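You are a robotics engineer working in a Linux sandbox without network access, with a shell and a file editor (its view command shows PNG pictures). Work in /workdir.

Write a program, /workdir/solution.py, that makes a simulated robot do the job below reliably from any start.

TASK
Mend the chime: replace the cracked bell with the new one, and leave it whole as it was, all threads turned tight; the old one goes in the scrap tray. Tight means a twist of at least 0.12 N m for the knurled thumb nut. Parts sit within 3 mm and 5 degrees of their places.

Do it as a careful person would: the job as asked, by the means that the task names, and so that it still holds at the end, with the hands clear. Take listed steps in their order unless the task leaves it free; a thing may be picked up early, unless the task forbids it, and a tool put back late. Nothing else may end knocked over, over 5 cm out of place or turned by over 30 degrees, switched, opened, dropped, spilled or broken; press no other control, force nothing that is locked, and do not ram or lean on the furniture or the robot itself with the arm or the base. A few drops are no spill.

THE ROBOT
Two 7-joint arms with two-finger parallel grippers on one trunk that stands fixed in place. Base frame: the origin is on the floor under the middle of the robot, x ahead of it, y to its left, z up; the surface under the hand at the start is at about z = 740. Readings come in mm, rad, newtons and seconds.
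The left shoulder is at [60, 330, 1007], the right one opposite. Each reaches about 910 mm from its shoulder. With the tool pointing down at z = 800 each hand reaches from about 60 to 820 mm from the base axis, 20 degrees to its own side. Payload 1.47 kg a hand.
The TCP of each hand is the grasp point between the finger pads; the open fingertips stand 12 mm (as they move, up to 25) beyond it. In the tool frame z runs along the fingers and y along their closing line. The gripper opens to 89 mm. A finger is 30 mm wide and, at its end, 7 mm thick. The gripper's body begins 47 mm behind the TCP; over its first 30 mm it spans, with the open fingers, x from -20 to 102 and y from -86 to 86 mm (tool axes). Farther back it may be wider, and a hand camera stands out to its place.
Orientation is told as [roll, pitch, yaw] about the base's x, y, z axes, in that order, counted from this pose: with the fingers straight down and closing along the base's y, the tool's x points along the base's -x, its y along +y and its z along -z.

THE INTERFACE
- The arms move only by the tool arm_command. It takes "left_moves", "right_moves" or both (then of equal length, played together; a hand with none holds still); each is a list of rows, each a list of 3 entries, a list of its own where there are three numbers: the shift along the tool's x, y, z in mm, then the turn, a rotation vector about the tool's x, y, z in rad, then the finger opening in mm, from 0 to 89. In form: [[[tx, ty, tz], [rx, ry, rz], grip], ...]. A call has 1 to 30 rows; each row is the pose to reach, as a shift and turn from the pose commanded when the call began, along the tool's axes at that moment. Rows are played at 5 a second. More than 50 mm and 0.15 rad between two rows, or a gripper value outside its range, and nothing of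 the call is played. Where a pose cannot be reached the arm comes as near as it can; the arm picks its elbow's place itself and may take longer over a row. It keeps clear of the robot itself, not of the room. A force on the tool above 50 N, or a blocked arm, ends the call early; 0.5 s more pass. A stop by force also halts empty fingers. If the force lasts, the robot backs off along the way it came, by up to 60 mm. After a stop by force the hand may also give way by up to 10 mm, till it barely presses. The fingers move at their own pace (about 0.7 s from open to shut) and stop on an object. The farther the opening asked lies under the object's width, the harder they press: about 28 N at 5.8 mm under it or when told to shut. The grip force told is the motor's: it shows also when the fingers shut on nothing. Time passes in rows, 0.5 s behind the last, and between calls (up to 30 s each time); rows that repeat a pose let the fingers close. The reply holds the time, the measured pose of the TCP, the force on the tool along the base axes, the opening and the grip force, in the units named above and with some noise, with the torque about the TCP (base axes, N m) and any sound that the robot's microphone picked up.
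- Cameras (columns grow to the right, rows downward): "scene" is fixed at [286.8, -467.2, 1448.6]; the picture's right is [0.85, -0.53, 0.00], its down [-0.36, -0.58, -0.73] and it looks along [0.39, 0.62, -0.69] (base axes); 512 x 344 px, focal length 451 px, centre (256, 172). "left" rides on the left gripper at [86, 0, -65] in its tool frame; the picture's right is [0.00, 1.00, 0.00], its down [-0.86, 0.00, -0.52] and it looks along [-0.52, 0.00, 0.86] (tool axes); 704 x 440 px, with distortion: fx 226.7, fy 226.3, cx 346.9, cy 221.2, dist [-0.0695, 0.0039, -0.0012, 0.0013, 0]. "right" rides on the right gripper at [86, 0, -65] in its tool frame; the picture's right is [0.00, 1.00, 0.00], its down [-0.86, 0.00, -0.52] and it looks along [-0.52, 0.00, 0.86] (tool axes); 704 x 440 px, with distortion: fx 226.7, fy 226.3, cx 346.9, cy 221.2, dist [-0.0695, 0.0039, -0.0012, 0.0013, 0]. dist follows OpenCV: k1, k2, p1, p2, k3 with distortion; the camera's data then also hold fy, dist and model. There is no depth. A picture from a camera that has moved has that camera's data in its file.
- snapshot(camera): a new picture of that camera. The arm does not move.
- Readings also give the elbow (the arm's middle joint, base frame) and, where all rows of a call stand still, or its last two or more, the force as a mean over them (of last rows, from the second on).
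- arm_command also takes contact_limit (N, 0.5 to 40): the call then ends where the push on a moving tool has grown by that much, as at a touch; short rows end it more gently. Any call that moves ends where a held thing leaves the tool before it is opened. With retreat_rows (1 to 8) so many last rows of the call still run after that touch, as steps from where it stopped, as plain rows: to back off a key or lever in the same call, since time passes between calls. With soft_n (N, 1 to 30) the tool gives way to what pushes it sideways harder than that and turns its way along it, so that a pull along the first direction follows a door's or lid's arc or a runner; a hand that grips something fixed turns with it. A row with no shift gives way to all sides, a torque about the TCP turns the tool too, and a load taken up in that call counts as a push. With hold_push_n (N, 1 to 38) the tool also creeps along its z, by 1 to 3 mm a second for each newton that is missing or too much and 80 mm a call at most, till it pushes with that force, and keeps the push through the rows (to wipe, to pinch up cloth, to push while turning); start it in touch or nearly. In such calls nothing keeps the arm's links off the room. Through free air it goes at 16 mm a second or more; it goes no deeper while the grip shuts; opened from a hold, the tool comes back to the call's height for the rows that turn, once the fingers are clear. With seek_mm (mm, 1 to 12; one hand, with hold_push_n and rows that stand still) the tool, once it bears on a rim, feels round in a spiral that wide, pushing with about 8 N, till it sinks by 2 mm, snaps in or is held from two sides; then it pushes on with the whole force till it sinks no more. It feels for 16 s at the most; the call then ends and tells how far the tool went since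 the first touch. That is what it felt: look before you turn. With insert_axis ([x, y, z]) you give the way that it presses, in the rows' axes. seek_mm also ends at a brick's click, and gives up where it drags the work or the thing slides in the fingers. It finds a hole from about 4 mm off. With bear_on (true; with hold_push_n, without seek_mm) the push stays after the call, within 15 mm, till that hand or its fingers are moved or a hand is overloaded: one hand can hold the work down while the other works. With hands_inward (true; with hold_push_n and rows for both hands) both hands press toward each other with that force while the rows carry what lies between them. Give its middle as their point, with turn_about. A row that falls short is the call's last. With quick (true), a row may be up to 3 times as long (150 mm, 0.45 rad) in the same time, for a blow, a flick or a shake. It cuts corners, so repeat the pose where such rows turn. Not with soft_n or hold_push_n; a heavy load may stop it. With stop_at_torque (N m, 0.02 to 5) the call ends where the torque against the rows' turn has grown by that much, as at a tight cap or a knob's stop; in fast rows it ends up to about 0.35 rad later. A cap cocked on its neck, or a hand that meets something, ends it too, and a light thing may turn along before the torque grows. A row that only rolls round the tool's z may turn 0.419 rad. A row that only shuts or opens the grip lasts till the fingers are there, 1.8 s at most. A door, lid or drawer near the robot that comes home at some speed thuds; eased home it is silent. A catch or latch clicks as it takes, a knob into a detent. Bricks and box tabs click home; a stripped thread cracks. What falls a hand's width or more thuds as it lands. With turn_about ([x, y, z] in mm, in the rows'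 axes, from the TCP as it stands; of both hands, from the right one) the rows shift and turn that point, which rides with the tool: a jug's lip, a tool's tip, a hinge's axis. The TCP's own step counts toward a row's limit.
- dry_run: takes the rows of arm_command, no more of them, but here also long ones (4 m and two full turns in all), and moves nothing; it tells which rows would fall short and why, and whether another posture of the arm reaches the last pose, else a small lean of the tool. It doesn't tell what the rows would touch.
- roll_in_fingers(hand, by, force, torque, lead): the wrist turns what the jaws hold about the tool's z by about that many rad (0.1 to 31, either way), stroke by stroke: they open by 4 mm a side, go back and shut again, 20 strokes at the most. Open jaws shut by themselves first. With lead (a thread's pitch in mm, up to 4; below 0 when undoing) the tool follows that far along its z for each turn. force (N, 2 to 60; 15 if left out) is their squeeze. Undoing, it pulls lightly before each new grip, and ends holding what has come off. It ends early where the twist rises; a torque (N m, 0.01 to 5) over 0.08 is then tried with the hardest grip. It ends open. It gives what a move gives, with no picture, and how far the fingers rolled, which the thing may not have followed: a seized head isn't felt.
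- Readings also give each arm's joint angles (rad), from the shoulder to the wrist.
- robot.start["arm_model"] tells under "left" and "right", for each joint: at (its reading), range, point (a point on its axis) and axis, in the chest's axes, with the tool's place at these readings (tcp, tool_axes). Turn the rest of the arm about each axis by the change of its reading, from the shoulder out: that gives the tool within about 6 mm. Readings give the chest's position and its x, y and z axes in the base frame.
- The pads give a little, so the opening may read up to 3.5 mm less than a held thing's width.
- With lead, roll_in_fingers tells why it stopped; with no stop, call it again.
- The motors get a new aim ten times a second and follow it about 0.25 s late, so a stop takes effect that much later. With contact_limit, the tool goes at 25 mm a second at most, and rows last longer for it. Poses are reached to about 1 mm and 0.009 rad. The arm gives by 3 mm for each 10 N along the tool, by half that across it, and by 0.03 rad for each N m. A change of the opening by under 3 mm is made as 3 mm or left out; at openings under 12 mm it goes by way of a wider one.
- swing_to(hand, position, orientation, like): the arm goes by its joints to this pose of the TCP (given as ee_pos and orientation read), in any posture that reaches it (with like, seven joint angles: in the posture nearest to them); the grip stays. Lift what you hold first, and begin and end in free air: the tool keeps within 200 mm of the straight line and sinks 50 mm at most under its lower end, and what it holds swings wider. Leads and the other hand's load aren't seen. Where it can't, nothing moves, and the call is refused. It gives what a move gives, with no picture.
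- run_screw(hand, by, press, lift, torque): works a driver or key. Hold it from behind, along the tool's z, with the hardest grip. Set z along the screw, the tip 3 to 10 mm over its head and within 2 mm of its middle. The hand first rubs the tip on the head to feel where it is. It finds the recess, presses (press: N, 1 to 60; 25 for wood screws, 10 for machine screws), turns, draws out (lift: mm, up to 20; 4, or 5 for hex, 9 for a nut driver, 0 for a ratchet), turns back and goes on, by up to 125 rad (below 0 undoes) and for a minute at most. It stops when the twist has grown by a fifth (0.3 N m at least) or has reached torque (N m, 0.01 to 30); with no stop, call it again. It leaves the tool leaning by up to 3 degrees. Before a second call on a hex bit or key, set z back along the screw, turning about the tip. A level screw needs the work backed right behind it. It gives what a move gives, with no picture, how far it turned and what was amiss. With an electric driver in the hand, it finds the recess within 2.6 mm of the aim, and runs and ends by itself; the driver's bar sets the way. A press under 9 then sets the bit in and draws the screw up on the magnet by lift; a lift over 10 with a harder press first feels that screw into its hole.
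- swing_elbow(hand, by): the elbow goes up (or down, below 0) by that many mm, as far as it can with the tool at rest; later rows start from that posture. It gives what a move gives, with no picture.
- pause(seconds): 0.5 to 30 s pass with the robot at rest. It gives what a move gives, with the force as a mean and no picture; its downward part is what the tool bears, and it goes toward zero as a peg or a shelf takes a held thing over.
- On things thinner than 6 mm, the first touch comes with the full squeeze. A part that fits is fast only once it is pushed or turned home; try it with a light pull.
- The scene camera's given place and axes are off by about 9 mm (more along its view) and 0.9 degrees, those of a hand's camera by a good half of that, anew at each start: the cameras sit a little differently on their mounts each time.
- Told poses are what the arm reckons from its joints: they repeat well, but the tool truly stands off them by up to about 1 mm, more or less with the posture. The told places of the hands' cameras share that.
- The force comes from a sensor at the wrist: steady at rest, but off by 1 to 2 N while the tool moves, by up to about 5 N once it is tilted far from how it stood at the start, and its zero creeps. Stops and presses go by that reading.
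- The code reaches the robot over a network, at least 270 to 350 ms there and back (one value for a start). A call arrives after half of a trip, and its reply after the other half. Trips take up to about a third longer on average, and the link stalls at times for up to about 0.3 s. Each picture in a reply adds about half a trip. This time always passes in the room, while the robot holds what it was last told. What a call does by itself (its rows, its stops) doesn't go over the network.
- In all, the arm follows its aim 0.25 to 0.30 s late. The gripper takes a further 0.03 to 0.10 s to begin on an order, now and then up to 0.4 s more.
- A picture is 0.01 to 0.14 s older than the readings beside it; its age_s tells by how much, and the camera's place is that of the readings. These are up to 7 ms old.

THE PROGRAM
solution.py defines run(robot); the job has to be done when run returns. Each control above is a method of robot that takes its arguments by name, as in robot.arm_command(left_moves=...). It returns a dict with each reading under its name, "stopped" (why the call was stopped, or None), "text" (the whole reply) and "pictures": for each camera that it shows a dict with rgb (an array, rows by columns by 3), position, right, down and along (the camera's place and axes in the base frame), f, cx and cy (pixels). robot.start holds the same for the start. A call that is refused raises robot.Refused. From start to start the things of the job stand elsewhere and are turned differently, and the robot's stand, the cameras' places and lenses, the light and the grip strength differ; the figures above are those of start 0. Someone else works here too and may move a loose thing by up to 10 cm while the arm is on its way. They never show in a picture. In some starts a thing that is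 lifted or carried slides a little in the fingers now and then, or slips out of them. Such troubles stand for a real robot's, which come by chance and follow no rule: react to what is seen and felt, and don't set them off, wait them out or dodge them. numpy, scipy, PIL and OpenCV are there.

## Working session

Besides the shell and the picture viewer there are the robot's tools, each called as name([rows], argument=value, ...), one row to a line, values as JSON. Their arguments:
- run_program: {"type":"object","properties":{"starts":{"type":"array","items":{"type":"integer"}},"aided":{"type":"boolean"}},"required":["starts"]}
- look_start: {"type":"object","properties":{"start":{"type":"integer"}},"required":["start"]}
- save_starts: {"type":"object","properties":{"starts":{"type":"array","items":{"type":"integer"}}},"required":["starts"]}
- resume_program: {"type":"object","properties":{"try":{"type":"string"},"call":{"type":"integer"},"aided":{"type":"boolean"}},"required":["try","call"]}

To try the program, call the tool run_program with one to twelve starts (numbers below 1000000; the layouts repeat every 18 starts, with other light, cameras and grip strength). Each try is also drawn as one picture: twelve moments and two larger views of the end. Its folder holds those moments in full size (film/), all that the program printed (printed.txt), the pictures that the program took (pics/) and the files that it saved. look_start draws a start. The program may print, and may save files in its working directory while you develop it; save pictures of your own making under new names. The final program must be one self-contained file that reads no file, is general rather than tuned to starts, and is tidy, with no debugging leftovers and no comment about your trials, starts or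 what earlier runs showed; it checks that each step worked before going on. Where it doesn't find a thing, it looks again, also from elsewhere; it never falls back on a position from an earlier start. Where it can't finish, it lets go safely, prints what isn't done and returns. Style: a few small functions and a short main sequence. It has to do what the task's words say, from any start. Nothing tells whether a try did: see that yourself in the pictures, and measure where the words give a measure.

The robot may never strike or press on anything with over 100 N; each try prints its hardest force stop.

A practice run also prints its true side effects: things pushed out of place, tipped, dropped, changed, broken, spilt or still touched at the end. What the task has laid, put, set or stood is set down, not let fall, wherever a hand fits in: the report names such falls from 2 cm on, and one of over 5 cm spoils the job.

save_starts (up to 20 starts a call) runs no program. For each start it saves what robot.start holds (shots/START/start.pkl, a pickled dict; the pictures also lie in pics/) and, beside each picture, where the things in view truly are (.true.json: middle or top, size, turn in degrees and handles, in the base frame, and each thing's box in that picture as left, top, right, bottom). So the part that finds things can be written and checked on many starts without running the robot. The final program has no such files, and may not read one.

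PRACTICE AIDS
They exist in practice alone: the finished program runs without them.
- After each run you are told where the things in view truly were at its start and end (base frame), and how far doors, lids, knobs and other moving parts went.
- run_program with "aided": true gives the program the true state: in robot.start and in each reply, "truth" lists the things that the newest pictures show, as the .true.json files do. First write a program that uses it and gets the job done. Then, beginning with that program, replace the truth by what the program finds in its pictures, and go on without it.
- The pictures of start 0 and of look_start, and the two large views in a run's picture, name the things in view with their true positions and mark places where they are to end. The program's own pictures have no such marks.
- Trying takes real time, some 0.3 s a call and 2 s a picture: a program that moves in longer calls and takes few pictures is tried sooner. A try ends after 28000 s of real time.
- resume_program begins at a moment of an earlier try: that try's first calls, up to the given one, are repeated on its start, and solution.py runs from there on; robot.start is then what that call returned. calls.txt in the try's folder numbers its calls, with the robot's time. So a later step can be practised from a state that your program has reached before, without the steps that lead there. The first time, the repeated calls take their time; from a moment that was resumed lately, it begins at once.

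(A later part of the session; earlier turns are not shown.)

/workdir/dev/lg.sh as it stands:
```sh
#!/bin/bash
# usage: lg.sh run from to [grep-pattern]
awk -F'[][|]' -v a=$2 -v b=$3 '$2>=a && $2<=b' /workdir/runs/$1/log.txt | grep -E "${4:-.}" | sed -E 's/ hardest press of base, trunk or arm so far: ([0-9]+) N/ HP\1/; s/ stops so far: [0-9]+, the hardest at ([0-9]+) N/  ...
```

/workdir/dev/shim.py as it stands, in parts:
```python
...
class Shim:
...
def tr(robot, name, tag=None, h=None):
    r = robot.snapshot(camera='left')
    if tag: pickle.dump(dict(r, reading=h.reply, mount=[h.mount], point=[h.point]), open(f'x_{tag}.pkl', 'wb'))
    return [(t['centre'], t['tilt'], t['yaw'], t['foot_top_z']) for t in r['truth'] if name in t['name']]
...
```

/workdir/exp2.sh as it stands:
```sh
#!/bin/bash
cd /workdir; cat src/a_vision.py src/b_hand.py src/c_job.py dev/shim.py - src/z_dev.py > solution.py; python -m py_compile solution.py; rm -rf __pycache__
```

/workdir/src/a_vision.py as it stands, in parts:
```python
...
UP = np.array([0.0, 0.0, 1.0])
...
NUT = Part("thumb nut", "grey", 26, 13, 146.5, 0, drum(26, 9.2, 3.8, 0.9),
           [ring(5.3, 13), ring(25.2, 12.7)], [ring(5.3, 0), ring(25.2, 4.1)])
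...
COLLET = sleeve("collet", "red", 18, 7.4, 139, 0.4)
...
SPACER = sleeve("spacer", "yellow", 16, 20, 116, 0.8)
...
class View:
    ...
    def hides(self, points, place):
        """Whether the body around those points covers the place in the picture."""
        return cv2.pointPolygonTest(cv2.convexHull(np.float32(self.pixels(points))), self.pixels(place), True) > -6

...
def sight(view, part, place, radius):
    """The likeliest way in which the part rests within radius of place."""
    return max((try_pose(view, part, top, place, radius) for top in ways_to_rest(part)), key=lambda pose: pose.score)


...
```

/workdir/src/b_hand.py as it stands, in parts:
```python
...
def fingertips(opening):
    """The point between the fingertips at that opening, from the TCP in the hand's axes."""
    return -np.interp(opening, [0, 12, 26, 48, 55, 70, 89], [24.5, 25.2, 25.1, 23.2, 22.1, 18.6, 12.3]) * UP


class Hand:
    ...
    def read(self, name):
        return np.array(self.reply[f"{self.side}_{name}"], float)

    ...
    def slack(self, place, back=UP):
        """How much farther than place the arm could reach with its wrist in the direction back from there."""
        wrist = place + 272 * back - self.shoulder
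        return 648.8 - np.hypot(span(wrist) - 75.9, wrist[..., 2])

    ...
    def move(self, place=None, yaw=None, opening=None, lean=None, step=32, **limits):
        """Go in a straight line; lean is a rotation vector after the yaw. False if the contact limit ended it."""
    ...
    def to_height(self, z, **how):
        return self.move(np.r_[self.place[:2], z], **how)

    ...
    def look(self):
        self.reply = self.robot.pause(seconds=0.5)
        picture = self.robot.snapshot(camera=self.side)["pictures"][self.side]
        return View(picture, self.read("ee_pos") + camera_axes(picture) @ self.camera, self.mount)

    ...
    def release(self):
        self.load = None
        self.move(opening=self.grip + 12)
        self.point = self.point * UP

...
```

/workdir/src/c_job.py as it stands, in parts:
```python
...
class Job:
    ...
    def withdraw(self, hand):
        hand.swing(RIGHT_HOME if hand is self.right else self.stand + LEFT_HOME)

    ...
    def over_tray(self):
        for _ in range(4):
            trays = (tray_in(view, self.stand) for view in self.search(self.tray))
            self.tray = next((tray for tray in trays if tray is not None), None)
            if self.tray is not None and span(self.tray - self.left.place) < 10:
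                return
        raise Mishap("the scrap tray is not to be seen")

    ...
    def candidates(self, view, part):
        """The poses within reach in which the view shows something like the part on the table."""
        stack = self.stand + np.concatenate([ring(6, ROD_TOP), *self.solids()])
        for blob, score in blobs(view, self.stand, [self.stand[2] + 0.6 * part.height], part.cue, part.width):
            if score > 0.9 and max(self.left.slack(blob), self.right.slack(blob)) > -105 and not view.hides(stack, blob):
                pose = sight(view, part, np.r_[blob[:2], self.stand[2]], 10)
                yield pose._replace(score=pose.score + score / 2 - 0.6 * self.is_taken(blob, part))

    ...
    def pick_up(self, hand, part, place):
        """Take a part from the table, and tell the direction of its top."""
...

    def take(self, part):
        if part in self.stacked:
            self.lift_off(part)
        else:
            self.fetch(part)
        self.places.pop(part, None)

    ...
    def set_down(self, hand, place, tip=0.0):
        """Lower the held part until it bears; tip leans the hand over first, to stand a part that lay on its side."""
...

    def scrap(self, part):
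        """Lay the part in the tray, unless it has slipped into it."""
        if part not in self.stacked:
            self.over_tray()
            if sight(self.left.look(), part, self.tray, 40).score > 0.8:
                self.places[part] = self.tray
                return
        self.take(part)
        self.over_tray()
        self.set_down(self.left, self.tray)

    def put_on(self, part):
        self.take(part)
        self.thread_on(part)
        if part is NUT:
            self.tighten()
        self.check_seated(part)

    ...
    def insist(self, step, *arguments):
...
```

```bash
cd /workdir && cat src/a_vision.py
```

```text
"""Mend the chime: swap the cracked bell for the new one, rebuild the stack and tighten the thumb nut.

Lengths are in mm, in the base frame. A part's place is the middle of its underside.
"""
from collections import namedtuple
from contextlib import suppress
from dataclasses import dataclass

import cv2
import numpy as np
from scipy.ndimage import distance_transform_edt, label, maximum_filter, minimum_filter
from scipy.spatial.transform import Rotation

UP = np.array([0.0, 0.0, 1.0])
CELL = 1.5


class Mishap(Exception):
    """A step did not work out."""


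# ---------------------------------------------------------------- shapes

def turn(vector):
    return Rotation.from_rotvec(vector).as_matrix()


def level(angle):
    return np.array([np.cos(angle), np.sin(angle), 0.0])


def bearing(vector):
    return np.arctan2(vector[1], vector[0])


def span(vector):
    return np.hypot(vector[..., 0], vector[..., 1])


def lathe(profile, z):
    """Points on a solid of revolution, from (radius, height) pairs."""
    return np.array([r * level(a) + (z + h) * UP for r, h in profile for a in np.arange(48) * np.pi / 24])


def ring(width, z):
    return lathe([(width / 2, 0)], z)


def dome(width, height, z=0.0):
    angles = np.radians([0, 8, 18, 30, 42, 54, 64, 73, 81, 89])
    return lathe(zip(width / 2 * np.cos(angles) ** 0.87, height * np.sin(angles) ** 0.475), z)


def drum(width, height, z=0.0, bevel=0.0):
    r = width / 2
    return lathe([(r - bevel, 0), (r, bevel), (r, height - bevel), (r - bevel, height)], z)


@dataclass(frozen=True, eq=False)
class Part:
    name: str
    cue: str        # its colour
    width: float
    height: float
    seat: float     # the height of its underside on the stand
    hollow: float   # how far its hole lies above its underside
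    body: np.ndarray
    top: list       # the outlines that show best from above, nearest first
    bottom: list    # the same from below, where that differs


def bell(name, cue, width, height, seat):
    body = dome(width, height)
    return Part(name, cue, width, height, seat, height - 3, body,
                [ring(6.1, height - 0.3), body], [ring(width, 0), body])


def sleeve(name, cue, width, height, seat, bevel):
    body = drum(width, height, 0, bevel)
    return Part(name, cue, width, height, seat, 0, body, [ring(6.1, height), body], [])


NUT = Part("thumb nut", "grey", 26, 13, 146.5, 0, drum(26, 9.2, 3.8, 0.9),
           [ring(5.3, 13), ring(25.2, 12.7)], [ring(5.3, 0), ring(25.2, 4.1)])
NUT_HUB = 14
COLLET = sleeve("collet", "red", 18, 7.4, 139, 0.4)
SMALL_BELL = bell("smallest bell", "yellow", 48, 19, 120)
SPACER = sleeve("spacer", "yellow", 16, 20, 116, 0.8)
NEW_BELL = bell("new bell", "yellow", 55, 21, 95)
OLD_BELL = bell("cracked bell", "brown", 55, 21, 95)
STAND = [drum(16, 20, 93, 0.8), dome(62, 23, 70), dome(69, 25.5, 44.5), dome(76, 28, 19), drum(110, 8)]
ROD_TOP = 160

# How a loose part rests: the point of the table under its middle, the direction of its top, and how well that shows.
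Pose = namedtuple("Pose", "place top score")


def ways_to_rest(part):
    upside_down = [-UP] if part.bottom else []
    on_its_side = [] if part.hollow else [level(a) for a in np.arange(8) * np.pi / 8]
    return [UP] + upside_down + on_its_side


def resting(part, top):
    """The part's solids, nearest first, as it rests on the origin with its top in that direction."""
    axes = turn(np.arccos(top[2]) * level(bearing(top) + np.pi / 2))
    solids = part.top if top[2] > 0 else part.bottom if top[2] < 0 else [part.body]
    middle = (part.height if top[2] else part.width) / 2 * UP
    return [(solid - part.height / 2 * UP) @ axes.T + middle for solid in solids]


# ---------------------------------------------------------------- seeing

class View:
    """A hand camera's picture; mount is the correction of the camera's place and axes."""

    def __init__(self, picture, place, mount):
        self.rgb = cv2.GaussianBlur(np.float32(picture["rgb"]), (0, 0), 0.6)
        self.focus, self.centre = [picture["f"], picture["fy"]], [picture["cx"], picture["cy"]]
        self.dist, self.told, self.mount = picture["dist"], (place, camera_axes(picture)), mount

    def pixels(self, points):
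        place, axes = self.told
        c = (points - place - axes @ self.mount[:3]) @ (axes @ turn(self.mount[3:]))
        x, y = (np.clip(c[..., k] / np.maximum(c[..., 2], 1), -2.5, 2.5) for k in (0, 1))
        k1, k2, p1, p2, k3 = self.dist
        rr = x * x + y * y
        gain = 1 + rr * (k1 + rr * (k2 + rr * k3))
        u = x * gain + 2 * p1 * x * y + p2 * (rr + 2 * x * x)
        v = y * gain + 2 * p2 * x * y + p1 * (rr + 2 * y * y)
        return np.stack([u, v], -1) * self.focus + self.centre

    def colours(self, pixels):
        return cv2.remap(self.rgb, np.float32(pixels), None, cv2.INTER_LINEAR, borderValue=0)

    def hides(self, points, place):
        """Whether the body around those points covers the place in the picture."""
        return cv2.pointPolygonTest(cv2.convexHull(np.float32(self.pixels(points))), self.pixels(place), True) > -6

    def outline(self, solids):
        """Points, pixels and normals along what shows of the solids' outlines (nearest first)."""
        found, nearer = [], []
        for points in solids:
            uv = self.pixels(points)
            hull = cv2.convexHull(np.float32(uv), returnPoints=False)[:, 0]
            hull = np.r_[hull, hull[0]]
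            way = np.r_[0, np.cumsum(span(np.diff(uv[hull], axis=0)))]
            at = np.linspace(0, way[-1], max(20, int(way[-1] / 2.5)), endpoint=False)
            rim = np.stack([np.interp(at, way, points[hull, k]) for k in range(3)], -1)
            uv = self.pixels(rim)
            normals = (np.roll(uv, -1, 0) - np.roll(uv, 1, 0))[:, ::-1] * [1, -1]
            normals /= span(normals)[:, None] + 1e-9
            shows = np.array([all(cv2.pointPolygonTest(n, tuple(p), True) < -2 for n in nearer) for p in uv])
            nearer.append(np.float32(uv))
            found.append((rim[shows], uv[shows], normals[shows]))
        return [np.concatenate(column) for column in zip(*found)]

    def edges(self, uv, normals, reach):
        """The best edge within reach along each normal, and its strength."""
        steps = np.arange(-reach - 1, reach + 1.01, 0.25)
        line = self.colours(uv[:, None] + normals[:, None] * steps[:, None])
        slope = np.linalg.norm(line[:, 4:] - line[:, :-4], axis=-1)
        steps = steps[2:-2]
        peaks = slope * np.pad((slope[:, 1:-1] >= slope[:, :-2]) & (slope[:, 1:-1] > slope[:, 2:]), [(0, 0), (1, 1)])
        best = np.argmax(np.sqrt(peaks) * np.exp(-(steps / reach) ** 2), axis=1)
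        weight = np.exp(-((steps - steps[best, None]) / 0.85) ** 2) * slope ** 2 + 1e-9
        return uv + normals * (weight @ steps / weight.sum(1))[:, None], peaks[np.arange(len(uv)), best]

    def chart(self, middle, z):
        """The level z seen from straight above: its cells' places, and how much of each colour cue they show."""
        steps = np.arange(-360, 361, CELL)
        cells = np.stack(np.broadcast_arrays(middle[0] + steps[:, None], middle[1] + steps, z), -1)
        rgb = self.colours(self.pixels(cells))
        seen, light = rgb.any(-1), np.log(rgb + 12)
        tint = light[..., :2] - light[..., 1:]
        red, yellow = np.moveaxis((tint - np.median(tint[seen], axis=0)) * seen[..., None], -1, 0)
        sharp = np.hypot(*np.gradient(cv2.GaussianBlur(light, (0, 0), 0.7), axis=(0, 1))).max(-1)
        patches, _ = label(minimum_filter(seen & (sharp < 0.04) & (np.hypot(red, yellow) < 0.2), 3))
        cues = dict(yellow=np.clip(yellow / 0.35, 0, 1), red=np.clip((red - yellow) / 0.4, 0, 1),
                    bare=patches == 1 + np.argmax(np.bincount(patches.ravel(), minlength=2)[1:]))
        dark = light[..., 1] < np.median(light[seen, 1]) - 0.35
        cues["brown"] = cues["yellow"] * (red > yellow / 2)
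        cues["grey"] = ~(cues["bare"] | dark) * (1 - np.maximum(cues["yellow"], cues["red"]))
        return cells, cues


def camera_axes(picture):
    return np.array([picture[k] for k in ("right", "down", "along")], float).T


Fit = namedtuple("Fit", "place tilt spin mount match contrast")


def fit(views, solids, place, spread, tilt=0.0, spin=0.0, mount=0.0, reaches=(6, 4, 3, 2, 2), keep=None, seen_at=None):
    """Shift and turn the solids, and correct the camera's mount, each within its spread, to lay outlines on edges.

    seen_at tells for each view where to look for the edges first. match is the share of the outline points
    that end on an edge; contrast counts faint edges for less.
    """
    guess, x = np.r_[place, np.zeros(9)], np.r_[place, 0, 0, 0, views[0].mount]
    spread = np.r_[spread, tilt, tilt, spin, [mount] * 3, [mount / 400] * 3]
    free = np.flatnonzero(spread)

    def misses(x):
        for view in views:
            view.mount = x[6:]
        return np.concatenate([np.sum((view.pixels(rim @ turn(x[3:6]).T + x[:3]) - edge) * normals, axis=1)
                               for view, (rim, edge, normals, _) in zip(views, pairs)])

    for reach in reaches:
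        axes, pairs = turn(x[3:6]), []
        for view, at in zip(views, seen_at or [x[:3]] * len(views)):
            view.mount = x[6:]
            rim, uv, normals = view.outline([solid @ axes.T + at for solid in solids])
            edge, strength = view.edges(uv, normals, reach)
            use = slice(None) if keep is None else keep(rim)
            pairs.append([column[use] for column in ((rim - at) @ axes, edge, normals, strength)])
        strength, seen_at = np.concatenate([pair[3] for pair in pairs]), None
        miss, step = misses(x), np.zeros(len(free))
        slopes = np.array([misses(x + np.eye(12)[k] * spread / 1000) - miss for k in free]).T * 1000
        for _ in range(8):
            weight = np.minimum(strength / 12, 1) / (1 + ((miss + slopes @ step) * 4 / reach) ** 2)
            step = -np.linalg.solve(slopes.T * weight @ slopes + np.eye(len(free)),
                                    slopes.T * weight @ miss + (x - guess)[free] / spread[free])
        x[free] += step * spread[free]
    good = (np.abs(misses(x)) < 0.8) & (strength > 3)
    contrast = np.mean(good * np.minimum(strength / 20, 1))
    return Fit(x[:3], np.degrees(span(x[3:5])), x[5], x[6:], good.mean(), contrast)


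def blobs(view, middle, levels, cue, width):
    """Places where a round patch of that cue and width stands out from the bare table, with scores up to 2."""
    steps = np.arange(-int(width / CELL) - 12, int(width / CELL) + 13) * CELL
    radius = np.hypot(steps[:, None], steps)
    disc, rim = radius < width / 2 + 1, np.abs(radius - width * 0.6 - 13) < 4
    score = np.inf
    for z in levels:
        cells, cues = view.chart(middle, z)
        inside = cv2.filter2D(cues[cue], -1, disc / disc.sum(), borderType=cv2.BORDER_CONSTANT)
        around = cv2.filter2D(cues["bare"] - cues[cue], -1, rim / rim.sum(), borderType=cv2.BORDER_CONSTANT)
        score = np.minimum(score, np.where(inside > 0.45, inside + around, 0))
    score = cv2.GaussianBlur(score, (0, 0), 1.5)
    peaks = (score == maximum_filter(score, int(width / CELL))) & (score > 0.7)
    return sorted(zip(cells[peaks], score[peaks]), key=lambda blob: -blob[1])[:8]


def scan(view, solids, place, radius):
    """The place within radius, on the same level, where the solids' outlines cross the most edges."""
    rim, _, normals = view.outline([solid + place for solid in solids])
    steps = np.linspace(-radius, radius, 41)
    shifts = np.array([[x, y, 0] for x in steps for y in steps])
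    uv = view.pixels(rim + shifts[:, None])
    contrast = np.linalg.norm(view.colours(uv + normals) - view.colours(uv - normals), axis=-1)
    return place + shifts[np.argmax(np.minimum(contrast, 30).mean(1))]


def find_near(view, solids, place):
    """The fit of large solids that stand somewhere near place."""
    return fit([view], solids, scan(view, solids, place, 40), [10, 10, 0])


def try_pose(view, part, top, place, radius):
    """The best pose within radius of place with the top about in that direction; lying flat, it must show its hole."""
    solids = resting(part, top)
    found = fit([view], solids, scan(view, solids, place, radius), [3, 3, 0], spin=0 if top[2] else 0.2,
                reaches=(3, 2, 2))
    if not top[2]:
        return Pose(found.place, turn(found.spin * UP) @ top, found.contrast)
    hole = found.place + (part.height - part.hollow * (top[2] < 0)) * UP
    inner, outer = np.median(view.colours(view.pixels(hole + np.array([ring(2, 0), ring(12, 0)]))).max(-1), axis=1)
    bonus = 0.2 if top[2] > 0 else 0.08
    return Pose(found.place, top, (found.contrast + bonus) * (inner < 0.65 * outer))


def sight(view, part, place, radius):
    """The likeliest way in which the part rests within radius of place."""
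    return max((try_pose(view, part, top, place, radius) for top in ways_to_rest(part)), key=lambda pose: pose.score)


def tray_in(view, middle):
    """The middle of the red tray's floor, if the view shows most of the tray."""
    cells, cues = view.chart(middle, middle[2] + 14)
    patches, _ = cv2.findContours(np.uint8(cues["red"] > 0.7), cv2.RETR_EXTERNAL, cv2.CHAIN_APPROX_SIMPLE)
    if not patches:
        return None
    (column, row), sides, _ = cv2.minAreaRect(max(patches, key=cv2.contourArea))
    whole = 100 < min(sides) * CELL and 120 < max(sides) * CELL < 170
    return cells[round(row), round(column)] - 10 * UP if whole else None
```

```bash
cd /workdir && python - <<'E'
import re
p='src/c_job.py'; s=open(p).read()
old=s[s.index("    def scrap(self, part):"):s.index("    def put_on(self, part):")]
new='''    def scrap(self, part):
        if part in self.stacked or not self.take_from_tray(part):
            self.take(part)
            self.over_tray()
        self.set_down(self.left, self.tray)

'''
s=s.replace(old,new)
s=s.replace('''    def take(self, part):
''','''    def take_from_tray(self, part):
        """If the part has slipped into the tray, draw it clear of the walls with the fingertips and grip it again."""
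        hand = self.left
        self.over_tray()
        place, _, score = sight(hand.look(), part, self.tray, 40)
        if score < 0.8:
            return False
        hand.point = fingertips(15)
        hand.move(place + 35 * UP, opening=15)
        hand.to_height(place[2], step=1.5, contact_limit=3)
        hand.move(np.r_[self.tray[:2], hand.place[2]], step=4)
        self.pick_up(hand, part, self.tray)
        return True

    def take(self, part):
''')
s=s.replace('''            if score > 0.9 and max(self.left.slack(blob), self.right.slack(blob)) > -105 and not view.hides(stack, blob):
''','''            in_reach = max(self.left.slack(blob), self.right.slack(blob)) > -105
            if score > 0.9 and in_reach and not view.hides(stack, blob):
''')
open(p,'w').write(s)
E
cat dev/shim.py; cat > dev/e_drop.py <<'E'
def run(robot):
    robot = Shim(robot); job = Job(robot); h = job.left; T = 739.46; job.stand = S = np.array([719.11, 89.57, T]); job.stacked = []
    h.mount = np.array([-1.85, 0.93, -2.45, 0.01 / 57, 0.57 / 57, 0.03 / 57]); job.tray = np.array([780, 310, T + 4])
    job.places = {k: np.array([*v, T]) for k, v in {NEW_BELL: (566, -20), SPACER: (602, 257), SMALL_BELL: (607, 164), NUT: (651, 220), COLLET: (649, 281)}.items()}
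    job.withdraw(job.right)
    for off in ([-28, 20, 0], [25, -18, 0]):
        job.insist(job.take_from_tray, OLD_BELL)
        try:
            h.move(job.tray + off + 70 * UP); h.release(); h.move()
        except Mishap as e:
            print('setup', e)
        print('dropped', tr(robot, 'cracked'))
        job.insist(job.scrap, OLD_BELL)
        print('after', tr(robot, 'cracked'))
    job.withdraw(h)
E
./exp2.sh < dev/e_drop.py; awk 'length>120{print FILENAME": "FNR}' src/[abc]*.py
```

```text
# ---- experiment shim
import pickle
np.set_printoptions(precision=2, suppress=True, linewidth=200)
class Shim:
    def __init__(s, r):
        s.r, s.Refused = r, r.Refused
        base = pickle.load(open('/workdir/shots/0/start.pkl', 'rb'))
        s.start = dict(r.pause(seconds=0.5)); s.start['arm_model'] = base['arm_model']
        s.start['pictures'] = {k: r.snapshot(camera=k)['pictures'][k] for k in ('left', 'right')}
    def __getattr__(s, n): return getattr(s.r, n)
def true(robot, name, cam='left'):
    return [(t.get('centre'), t.get('tilt')) for t in robot.snapshot(camera=cam)['truth'] if name in t['name']]
def extra(r): return ' '.join(l for l in r['text'].split('\n') if not l.startswith(('left_', 'right_', 'chest', 'time', 'left joints', 'right joints')))[:170]
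def tr(robot, name, tag=None, h=None):
    r = robot.snapshot(camera='left')
    if tag: pickle.dump(dict(r, reading=h.reply, mount=[h.mount], point=[h.point]), open(f'x_{tag}.pkl', 'wb'))
    return [(t['centre'], t['tilt'], t['yaw'], t['foot_top_z']) for t in r['truth'] if name in t['name']]
def st(h, *a): print(*a, 'at', h.place, 'F', h.read('wrist_force'), 'w', h.read('width'), 'J', h.read('joint angles'), 'el', h.read('elbow').round(), extra(h.reply)[:90])
```

resume_program(try="016_start52", call=232, aided=true)

```text
start 52: the program crashed; ended at 934 s after 203 calls; force stops 0; side effects: none; picture: runs/035_start52/film.png
truly, at the start (base frame, mm): largest bell middle [720.0, 90.0, 773.0], turned -90.0 degrees; second largest bell middle [720.0, 90.0, 797.0], turned -90.0 degrees; middle bell middle [720.0, 90.0, 821.0], turned -90.0 degrees; new bell middle [621.0, -126.0, 751.0], turned 3.0 degrees; smallest bell middle [720.0, 90.0, 869.0], turned -90.0 degrees; red fibre collet middle [720.0, 90.0, 883.0], turned -90.0 degrees; knurled thumb nut middle [720.0, 90.0, 893.0], turned -90.0 degrees; cracked bell middle [720.0, 90.0, 845.0], turned -90.0 degrees; scrap top [780.0, 310.0, 744.0], turned -90.0 degrees
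truly, at the end (base frame, mm): largest bell middle [720.0, 90.0, 773.0], turned -90.0 degrees; second largest bell middle [720.0, 90.0, 797.0], turned -90.0 degrees; middle bell middle [720.0, 90.0, 821.0], turned -90.0 degrees; boxwood spacer middle [720.0, 90.0, 843.0], turned -90.0 degrees; new bell middle [566.0, -20.0, 751.0], turned -48.0 degrees; boxwood spacer middle [602.0, 257.0, 750.0], turned -78.0 degrees; smallest bell middle [607.0, 164.0, 749.0], turned -89.0 degrees; red fibre collet middle [649.0, 281.0, 744.0], turned -85.0 degrees; knurled thumb nut middle [651.0, 220.0, 746.0], turned -44.0 degrees; cracked bell middle [768.0, 323.0, 755.0], turned -69.0 degrees; scrap top [780.0, 310.0, 744.0], turned -90.0 degrees; scrap tray middle [780.0, 310.0, 752.0], turned -90.0 degrees; bell stand middle [720.0, 90.0, 820.0], turned -90.0 degrees; chime leaflet middle [990.0, 123.0, 873.0], turned -96.0 degrees; warning wheel middle [593.0, -368.0, 777.0], turned -90.0 degrees; great wheel middle [655.0, -403.0, 777.0], turned -90.0 degrees
[31|647] mishap: stopped in row 4 (left hand): the held thing left the tool; the commanded pose is now the measured one
setup stopped in row 4 (left hand): the held thing left the tool; the commanded pose is now the measured one
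dropped [([760.0, 327.0, 755.0], 0, -70.0, [744.0, 765.0])]
[50|678] mishap: the cracked bell is no longer there
[67|707] mishap: the cracked bell is no longer there
[84|735] mishap: the cracked bell is no longer there
[101|763] mishap: the cracked bell is no longer there
[118|792] mishap: the cracked bell is no longer there
[135|820] mishap: the cracked bell is no longer there
[152|848] mishap: the cracked bell is no longer there
[169|876] mishap: the cracked bell is no longer there
[186|905] mishap: the cracked bell is no longer there
[203|934] mishap: the cracked bell is no longer there
Traceback (most recent call last):
  File "solution.py", line 927, in run
    _run(_Proxy(robot))
    ~~~~^^^^^^^^^^^^^^^
  File "solution.py", line 881, in run
    job.insist(job.scrap, OLD_BELL)
    ~~~~~~~~~~^^^^^^^^^^^^^^^^^^^^^
  File "solution.py", line 829, in insist
    return step(*arguments)
  File "solution.py", line 802, in scrap
    if part in self.stacked or not self.take_from_tray(part):
                                   ~~~~~~~~~~~~~~~~~~~^^^^^^
  File "solution.py", line 725, in take_from_tray
    self.pick_up(hand, part, self.tray)
    ~~~~~~~~~~~~^^^^^^^^^^^^^^^^^^^^^^^
  File "solution.py", line 630, in pick_up
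    place, top = self.descend(hand, part, place, UP)
                 ~~~~~~~~~~~~^^^^^^^^^^^^^^^^^^^^^^^
  File "solution.py", line 625, in descend
    raise Mishap(f"the {part.name} is no longer there")
<run_path>.Mishap: the cracked bell is no longer there
```

```bash
cd /workdir && W=200 dev/lg.sh 035_start52 1 66 | grep -v "^\[[0-9|]*\] fit" | head -70
```

```text
[2|599] pic 1 new bell[566, -20, 751]t180 boxwood s[602, 257, 750]t0 smallest [607, 164, 749]t0 red fibre[649, 281, 744]t0 knurled t[651, 220, 746]t0 cracked b[783, 312, 755]t0
[3|599] pic 2 new bell[566, -20, 751]t180 boxwood s[602, 257, 750]t0 smallest [607, 164, 749]t0 red fibre[649, 281, 744]t0 knurled t[651, 220, 746]t0 cracked b[783, 312, 755]t0
[4|601] mv r withdraw>swing [559.7 -520.2 1060.1] [0. -0. -0.81] F [0.1 0.2 0. ] w 65.5 gf 0.0 el -373
[5|606] mv l take_from_tray>over_tray>search>hover [778.2 309.4 936.2] [-0.04 -0.08 0.42] F [0. -0.4 0.4] w 88.7 gf 0.0 el 328
[7|607] pic 3 take_from_tray>over_tray>search>look new bell[566, -20, 751]t180 boxwood s[602, 257, 750]t0 smallest [607, 164, 749]t0 red fibre[649, 281, 744]t0 knurled t[651, 220, 746]t0 cracked b[783
[9|609] pic 4 take_from_tray>look new bell[566, -20, 751]t180 boxwood s[602, 257, 750]t0 smallest [607, 164, 749]t0 red fibre[649, 281, 744]t0 knurled t[651, 220, 746]t0 cracked b[783, 312, 755]t0
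[9|609] sight take_from_tray cracked bell [782.06 311.15 743.46] [0. 0. 1.] 1.04
[10|612] mv l take_from_tray [782.1 310.5 802.6] [-0.01 -0.01 0.42] F [0. -0.2 0.4] w 14.4 gf 0.1 el 327
[11|615] mv l take_from_tray [782.3 310.3 790. ] [-0.01 -0.01 0.42] F [-0.2 0. 0.5] w 14.4 gf 0.2 el 327 row12: touch
[12|616] mv l take_from_tray [781.7 311.5 789.9] [-0.01 -0.01 0.42] F [-0.1 -0.5 0. ] w 14.4 gf 0.0 el 328
[13|618] mv l take_from_tray>pick_up>descend>hover [780. 311.9 934.1] [-0.04 -0.09 0.42] F [-0.2 -0.3 0.4] w 14.4 gf 0.1 el 330
[14|620] mv l take_from_tray>pick_up>descend>hover [780.1 311.7 934.4] [-0.04 -0.09 0.42] F [0. -0.2 0. ] w 70.5 gf 0.0 el 330
[16|621] pic 5 take_from_tray>pick_up>descend>grasp_yaw>look new bell[566, -20, 751]t180 boxwood s[602, 257, 750]t0 smallest [607, 164, 749]t0 red fibre[649, 281, 744]t0 knurled t[651, 220, 746]t0 cra
[17|623] mv l take_from_tray>pick_up>descend>hover [780.1 311.8 934.4] [-0.04 -0.09 0.42] F [0. -0.2 0. ] w 70.5 gf 0.1 el 330
[18|627] mv l take_from_tray>pick_up>descend>lower_to [780.8 311.7 859.1] [-0.02 -0.04 0.42] F [0.1 -0.2 0.1] w 70.5 gf 0.1 el 330
[20|629] pic 6 take_from_tray>pick_up>descend>look new bell[566, -20, 751]t180 boxwood s[602, 257, 750]t0 smallest [607, 164, 749]t0 red fibre[649, 281, 744]t0 knurled t[651, 220, 746]t0 cracked b[783
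[20|629] sight take_from_tray>pick_up>descend cracked bell [782.3 311.63 743.46] [0. 0. 1.] 1.03
[21|633] mv l take_from_tray>pick_up>descend>lower_to [781.7 311.5 802.1] [-0.01 -0.01 0.42] F [0. -0.2 0.3] w 70.5 gf 0.1 el 330
[23|634] pic 7 take_from_tray>pick_up>descend>look new bell[566, -20, 751]t180 boxwood s[602, 257, 750]t0 smallest [607, 164, 749]t0 red fibre[649, 281, 744]t0 knurled t[651, 220, 746]t0 cracked b[783
[23|634] sight take_from_tray>pick_up>descend cracked bell [782.43 311.74 743.46] [0. 0. 1.] 0.91
[24|637] mv l take_from_tray>pick_up>lower_to [782. 311.7 766.2] [-0.01 -0.01 0.42] F [0. -0.2 0.2] w 70.5 gf 0.0 el 329
[26|639] pic 8 take_from_tray>pick_up>look new bell[566, -20, 751]t180 boxwood s[602, 257, 750]t0 smallest [607, 164, 749]t0 red fibre[649, 281, 744]t0 knurled t[651, 220, 746]t0 cracked b[783, 312, 7
[27|640] mv l take_from_tray>pick_up>settle [781.9 311.6 766.3] [-0.01 -0.01 0.42] F [0.1 -0.2 0.2] w 70.5 gf 0.2 el 329
[28|642] mv l take_from_tray>pick_up>settle [782.1 312.5 766.4] [-0.01 -0.01 0.42] F [0.1 -0.2 0.3] w 70.5 gf 0.0 el 329
[29|643] mv l take_from_tray>pick_up>settle [782.2 312.5 766.6] [-0.01 -0.01 0.42] F [0. -0.1 0.1] w 70.5 gf 0.1 el 329
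[30|645] mv l take_from_tray>pick_up>shut_on [781.8 311.4 766.6] [-0. -0.01 0.42] F [0.2 -0.6 0.1] w 54.7 gf 25.2 el 329
[31|647] mv l move [752.9 330.7 836.3] [-0. 0. 0.43] F [0. -0.4 0.1] w 0.0 gf 15.6 el 343 row4: the held thing left the tool
[31|647] MISHAP move row4: the held thing left the tool
[32|647] pic 9 tr new bell[566, -20, 751]t180 boxwood s[602, 257, 750]t0 smallest [607, 164, 749]t0 red fibre[649, 281, 744]t0 knurled t[651, 220, 746]t0 cracked b[760, 327, 755]t0
[33|650] mv l let_go>release [753.2 330.7 836.7] [-0. 0. 0.43] F [0.1 -0.4 0.2] w 67.3 gf 0.0 el 343
[34|651] mv l scrap>take_from_tray>over_tray>search>hover [752.9 330.5 935.7] [-0. 0. 0.43] F [0. -0.4 0.2] w 67.3 gf 0.1 el 338
[35|653] mv l scrap>take_from_tray>over_tray>search>hover [779.4 311.6 935.5] [-0.04 -0.09 0.43] F [-0.3 0. 0.3] w 67.3 gf 0.0 el 331
[37|654] pic 10 scrap>take_from_tray>over_tray>search>look new bell[566, -20, 751]t180 boxwood s[602, 257, 750]t0 smallest [607, 164, 749]t0 red fibre[649, 281, 744]t0 knurled t[651, 220, 746]t0 crack
[39|656] pic 11 scrap>take_from_tray>look new bell[566, -20, 751]t180 boxwood s[602, 257, 750]t0 smallest [607, 164, 749]t0 red fibre[649, 281, 744]t0 knurled t[651, 220, 746]t0 cracked b[760, 327, 75
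[39|656] sight scrap>take_from_tray cracked bell [758.78 326.54 743.46] [0. 0. 1.] 0.82
[40|659] mv l scrap>take_from_tray [758.7 326.7 803.8] [0. 0. 0.43] F [0. -0.3 0.3] w 14.8 gf 0.2 el 343
[41|662] mv l scrap>take_from_tray [759.5 326.5 789.9] [0. 0. 0.43] F [-0.1 -0.1 1. ] w 14.8 gf 0.1 el 343 row13: touch
[42|665] mv l scrap>take_from_tray [780.8 310.8 789.8] [-0. -0.01 0.43] F [-0.2 -0.5 0.9] w 14.8 gf 0.1 el 330
[43|667] mv l scrap>take_from_tray>pick_up>descend>hover [778.7 311.8 934.4] [-0.04 -0.09 0.43] F [0.1 0. 0.2] w 14.8 gf 0.0 el 333
[44|669] mv l scrap>take_from_tray>pick_up>descend>hover [778.7 311.8 934.4] [-0.04 -0.09 0.43] F [0.1 -0.2 0.1] w 70.9 gf 0.0 el 333
[46|670] pic 12 scrap>take_from_tray>pick_up>descend>grasp_yaw>look new bell[566, -20, 751]t180 boxwood s[602, 257, 750]t0 smallest [607, 164, 749]t0 red fibre[649, 281, 744]t0 knurled t[651, 220, 746
[47|672] mv l scrap>take_from_tray>pick_up>descend>hover [778.7 311.8 934.4] [-0.04 -0.09 0.43] F [0.3 -0.2 0.1] w 70.9 gf 0.0 el 333
[48|676] mv l scrap>take_from_tray>pick_up>descend>lower_to [780.1 311.6 858.9] [-0.02 -0.04 0.42] F [0.3 -0.1 0.2] w 70.9 gf 0.1 el 332
[50|678] pic 13 scrap>take_from_tray>pick_up>descend>look new bell[566, -20, 751]t180 boxwood s[602, 257, 750]t0 smallest [607, 164, 749]t0 red fibre[649, 281, 744]t0 knurled t[651, 220, 746]t0 cracke
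[50|678] sight scrap>take_from_tray>pick_up>descend cracked bell [786.41 314.63 743.46] [0. 0. 1.] 0.00
[50|678] MISHAP scrap>take_from_tray>pick_up>descend the cracked bell is no longer there
[51|680] mv l scrap>take_from_tray>over_tray>search>hover [779. 311. 934.3] [-0.05 -0.09 0.42] F [0. -0.3 0.5] w 70.9 gf 0.0 el 334
[52|682] mv l scrap>take_from_tray>over_tray>search>hover [778.9 311.2 933.9] [-0.05 -0.09 0.42] F [-0.1 -0.2 0.3] w 70.9 gf 0.2 el 334
[54|683] pic 14 scrap>take_from_tray>over_tray>search>look new bell[566, -20, 751]t180 boxwood s[602, 257, 750]t0 smallest [607, 164, 749]t0 red fibre[649, 281, 744]t0 knurled t[651, 220, 746]t0 crack
[56|685] pic 15 scrap>take_from_tray>look new bell[566, -20, 751]t180 boxwood s[602, 257, 750]t0 smallest [607, 164, 749]t0 red fibre[649, 281, 744]t0 knurled t[651, 220, 746]t0 cracked b[761, 327, 75
[56|685] sight scrap>take_from_tray cracked bell [760.37 325.96 743.46] [0. 0. 1.] 0.84
[57|688] mv l scrap>take_from_tray [759.1 325.8 803.7] [0. 0. 0.42] F [0.1 -0.2 0.3] w 14.8 gf 0.0 el 344
[58|691] mv l scrap>take_from_tray [760. 325.8 790.1] [0. 0. 0.42] F [-0.2 -0.1 1.1] w 14.8 gf 0.2 el 345 row13: touch
[59|693] mv l scrap>take_from_tray [781.7 309.6 789.9] [-0.01 -0.01 0.42] F [-0.1 -0.1 0.7] w 14.8 gf 0.1 el 330
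[60|696] mv l scrap>take_from_tray>pick_up>descend>hover [778.9 310.3 934. ] [-0.04 -0.09 0.42] F [-0.1 0. 0.5] w 14.8 gf 0.0 el 333
[61|698] mv l scrap>take_from_tray>pick_up>descend>hover [779. 310.3 933.9] [-0.05 -0.1 0.43] F [0. -0.1 0.4] w 70.9 gf 0.1 el 334
[63|699] pic 16 scrap>take_from_tray>pick_up>descend>grasp_yaw>look new bell[566, -20, 751]t180 boxwood s[602, 257, 750]t0 smallest [607, 164, 749]t0 red fibre[649, 281, 744]t0 knurled t[651, 220, 746
[64|701] mv l scrap>take_from_tray>pick_up>descend>hover [779. 310.4 933.8] [-0.05 -0.1 0.43] F [0. 0. 0.2] w 70.9 gf 0.1 el 334
[65|705] mv l scrap>take_from_tray>pick_up>descend>lower_to [780.6 310. 858.8] [-0.02 -0.04 0.42] F [0.2 -0.1 0.2] w 70.9 gf 0.0 el 332
```

```bash
cd /workdir && python - <<'E'
p='src/c_job.py'; s=open(p).read()
s=s.replace('''        hand.move(np.r_[self.tray[:2], hand.place[2]], step=4)
''','''        hand.to_height(hand.place[2] - 1.5)
        hand.move(np.r_[self.tray[:2], hand.place[2]], step=4)
''')
open(p,'w').write(s)
E
cat > dev/e_drop.py <<'E'
def run(robot):
    robot = Shim(robot); job = Job(robot); h = job.left; T = 739.46; job.stand = S = np.array([719.11, 89.57, T]); job.stacked = []
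    h.mount = np.array([-1.85, 0.93, -2.45, 0.01 / 57, 0.57 / 57, 0.03 / 57]); job.tray = np.array([780, 310, T + 4])
    job.places = {k: np.array([*v, T]) for k, v in {NEW_BELL: (566, -20), SPACER: (602, 257), SMALL_BELL: (607, 164), NUT: (651, 220), COLLET: (649, 281)}.items()}
    job.withdraw(job.right)
    def lift(off):
        job.take_from_tray(OLD_BELL); h.to_height(T + 90, step=10); h.move(job.tray + off + 90 * UP, step=10); h.release(); h.move()
    try:
        for off in ([-28, 20, 0], [25, -18, 0]):
            job.insist(lift, off)
            print('dropped', tr(robot, 'cracked'))
            job.insist(job.scrap, OLD_BELL)
            print('after', tr(robot, 'cracked'))
    except Mishap as e:
        print('failed', e)
    job.withdraw(h)
E
./exp2.sh < dev/e_drop.py
```

```text
(no output)
```

resume_program(try="016_start52", call=232, aided=true)

```text
start 52: the program ran to its end; ended at 1339 s after 419 calls; force stops 0; side effects: wn scrap was pushed out of place; picture: runs/036_start52/film.png
truly, at the start (base frame, mm): largest bell middle [720.0, 90.0, 773.0], turned -90.0 degrees; second largest bell middle [720.0, 90.0, 797.0], turned -90.0 degrees; middle bell middle [720.0, 90.0, 821.0], turned -90.0 degrees; new bell middle [621.0, -126.0, 751.0], turned 3.0 degrees; smallest bell middle [720.0, 90.0, 869.0], turned -90.0 degrees; red fibre collet middle [720.0, 90.0, 883.0], turned -90.0 degrees; knurled thumb nut middle [720.0, 90.0, 893.0], turned -90.0 degrees; cracked bell middle [720.0, 90.0, 845.0], turned -90.0 degrees; scrap top [780.0, 310.0, 744.0], turned -90.0 degrees
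truly, at the end (base frame, mm): largest bell middle [720.0, 90.0, 773.0], turned -90.0 degrees; second largest bell middle [720.0, 90.0, 797.0], turned -90.0 degrees; middle bell middle [720.0, 90.0, 821.0], turned -90.0 degrees; boxwood spacer middle [720.0, 90.0, 843.0], turned -86.0 degrees; new bell middle [566.0, -20.0, 751.0], turned -48.0 degrees; boxwood spacer middle [602.0, 257.0, 750.0], turned -78.0 degrees; smallest bell middle [607.0, 164.0, 749.0], turned -89.0 degrees; red fibre collet middle [649.0, 281.0, 744.0], turned -85.0 degrees; knurled thumb nut middle [651.0, 220.0, 746.0], turned -44.0 degrees; cracked bell middle [642.0, 344.0, 764.0], turned -139.0 degrees; scrap top [619.0, 357.0, 744.0], turned -148.0 degrees; scrap tray middle [619.0, 357.0, 752.0], turned -148.0 degrees; warning wheel middle [593.0, -368.0, 777.0], turned -90.0 degrees; great wheel middle [655.0, -403.0, 777.0], turned -90.0 degrees; front plate with pillars middle [720.0, -560.0, 782.0], turned -90.0 degrees; pin wheel middle [655.0, -333.0, 777.0], turned -90.0 degrees
dropped [([759.0, 330.0, 755.0], 0, -75.0, [744.0, 765.0])]
[79|732] mishap: stopped in row 3 (left hand): the held thing left the tool; the commanded pose is now the measured one
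[118|804] mishap: the hand met something at the cracked bell
[140|840] mishap: the hand met something at the cracked bell
after [([621.0, 356.0, 755.0], 0, -132.0, [744.0, 765.0])]
dropped [([642.0, 344.0, 764.0], 22, -139.0, [743.0, 785.0])]
[230|983] mishap: the cracked bell is not to be seen
[241|1010] mishap: the fingers missed the cracked bell
[265|1049] mishap: the cracked bell is not to be seen
[275|1073] mishap: the fingers missed the cracked bell
[311|1139] mishap: the cracked bell is no longer there
[335|1178] mishap: the cracked bell is not to be seen
[346|1204] mishap: the fingers missed the cracked bell
[382|1270] mishap: the cracked bell is no longer there
[406|1309] mishap: the cracked bell is not to be seen
[417|1334] mishap: the fingers missed the cracked bell
failed the fingers missed the cracked bell
```

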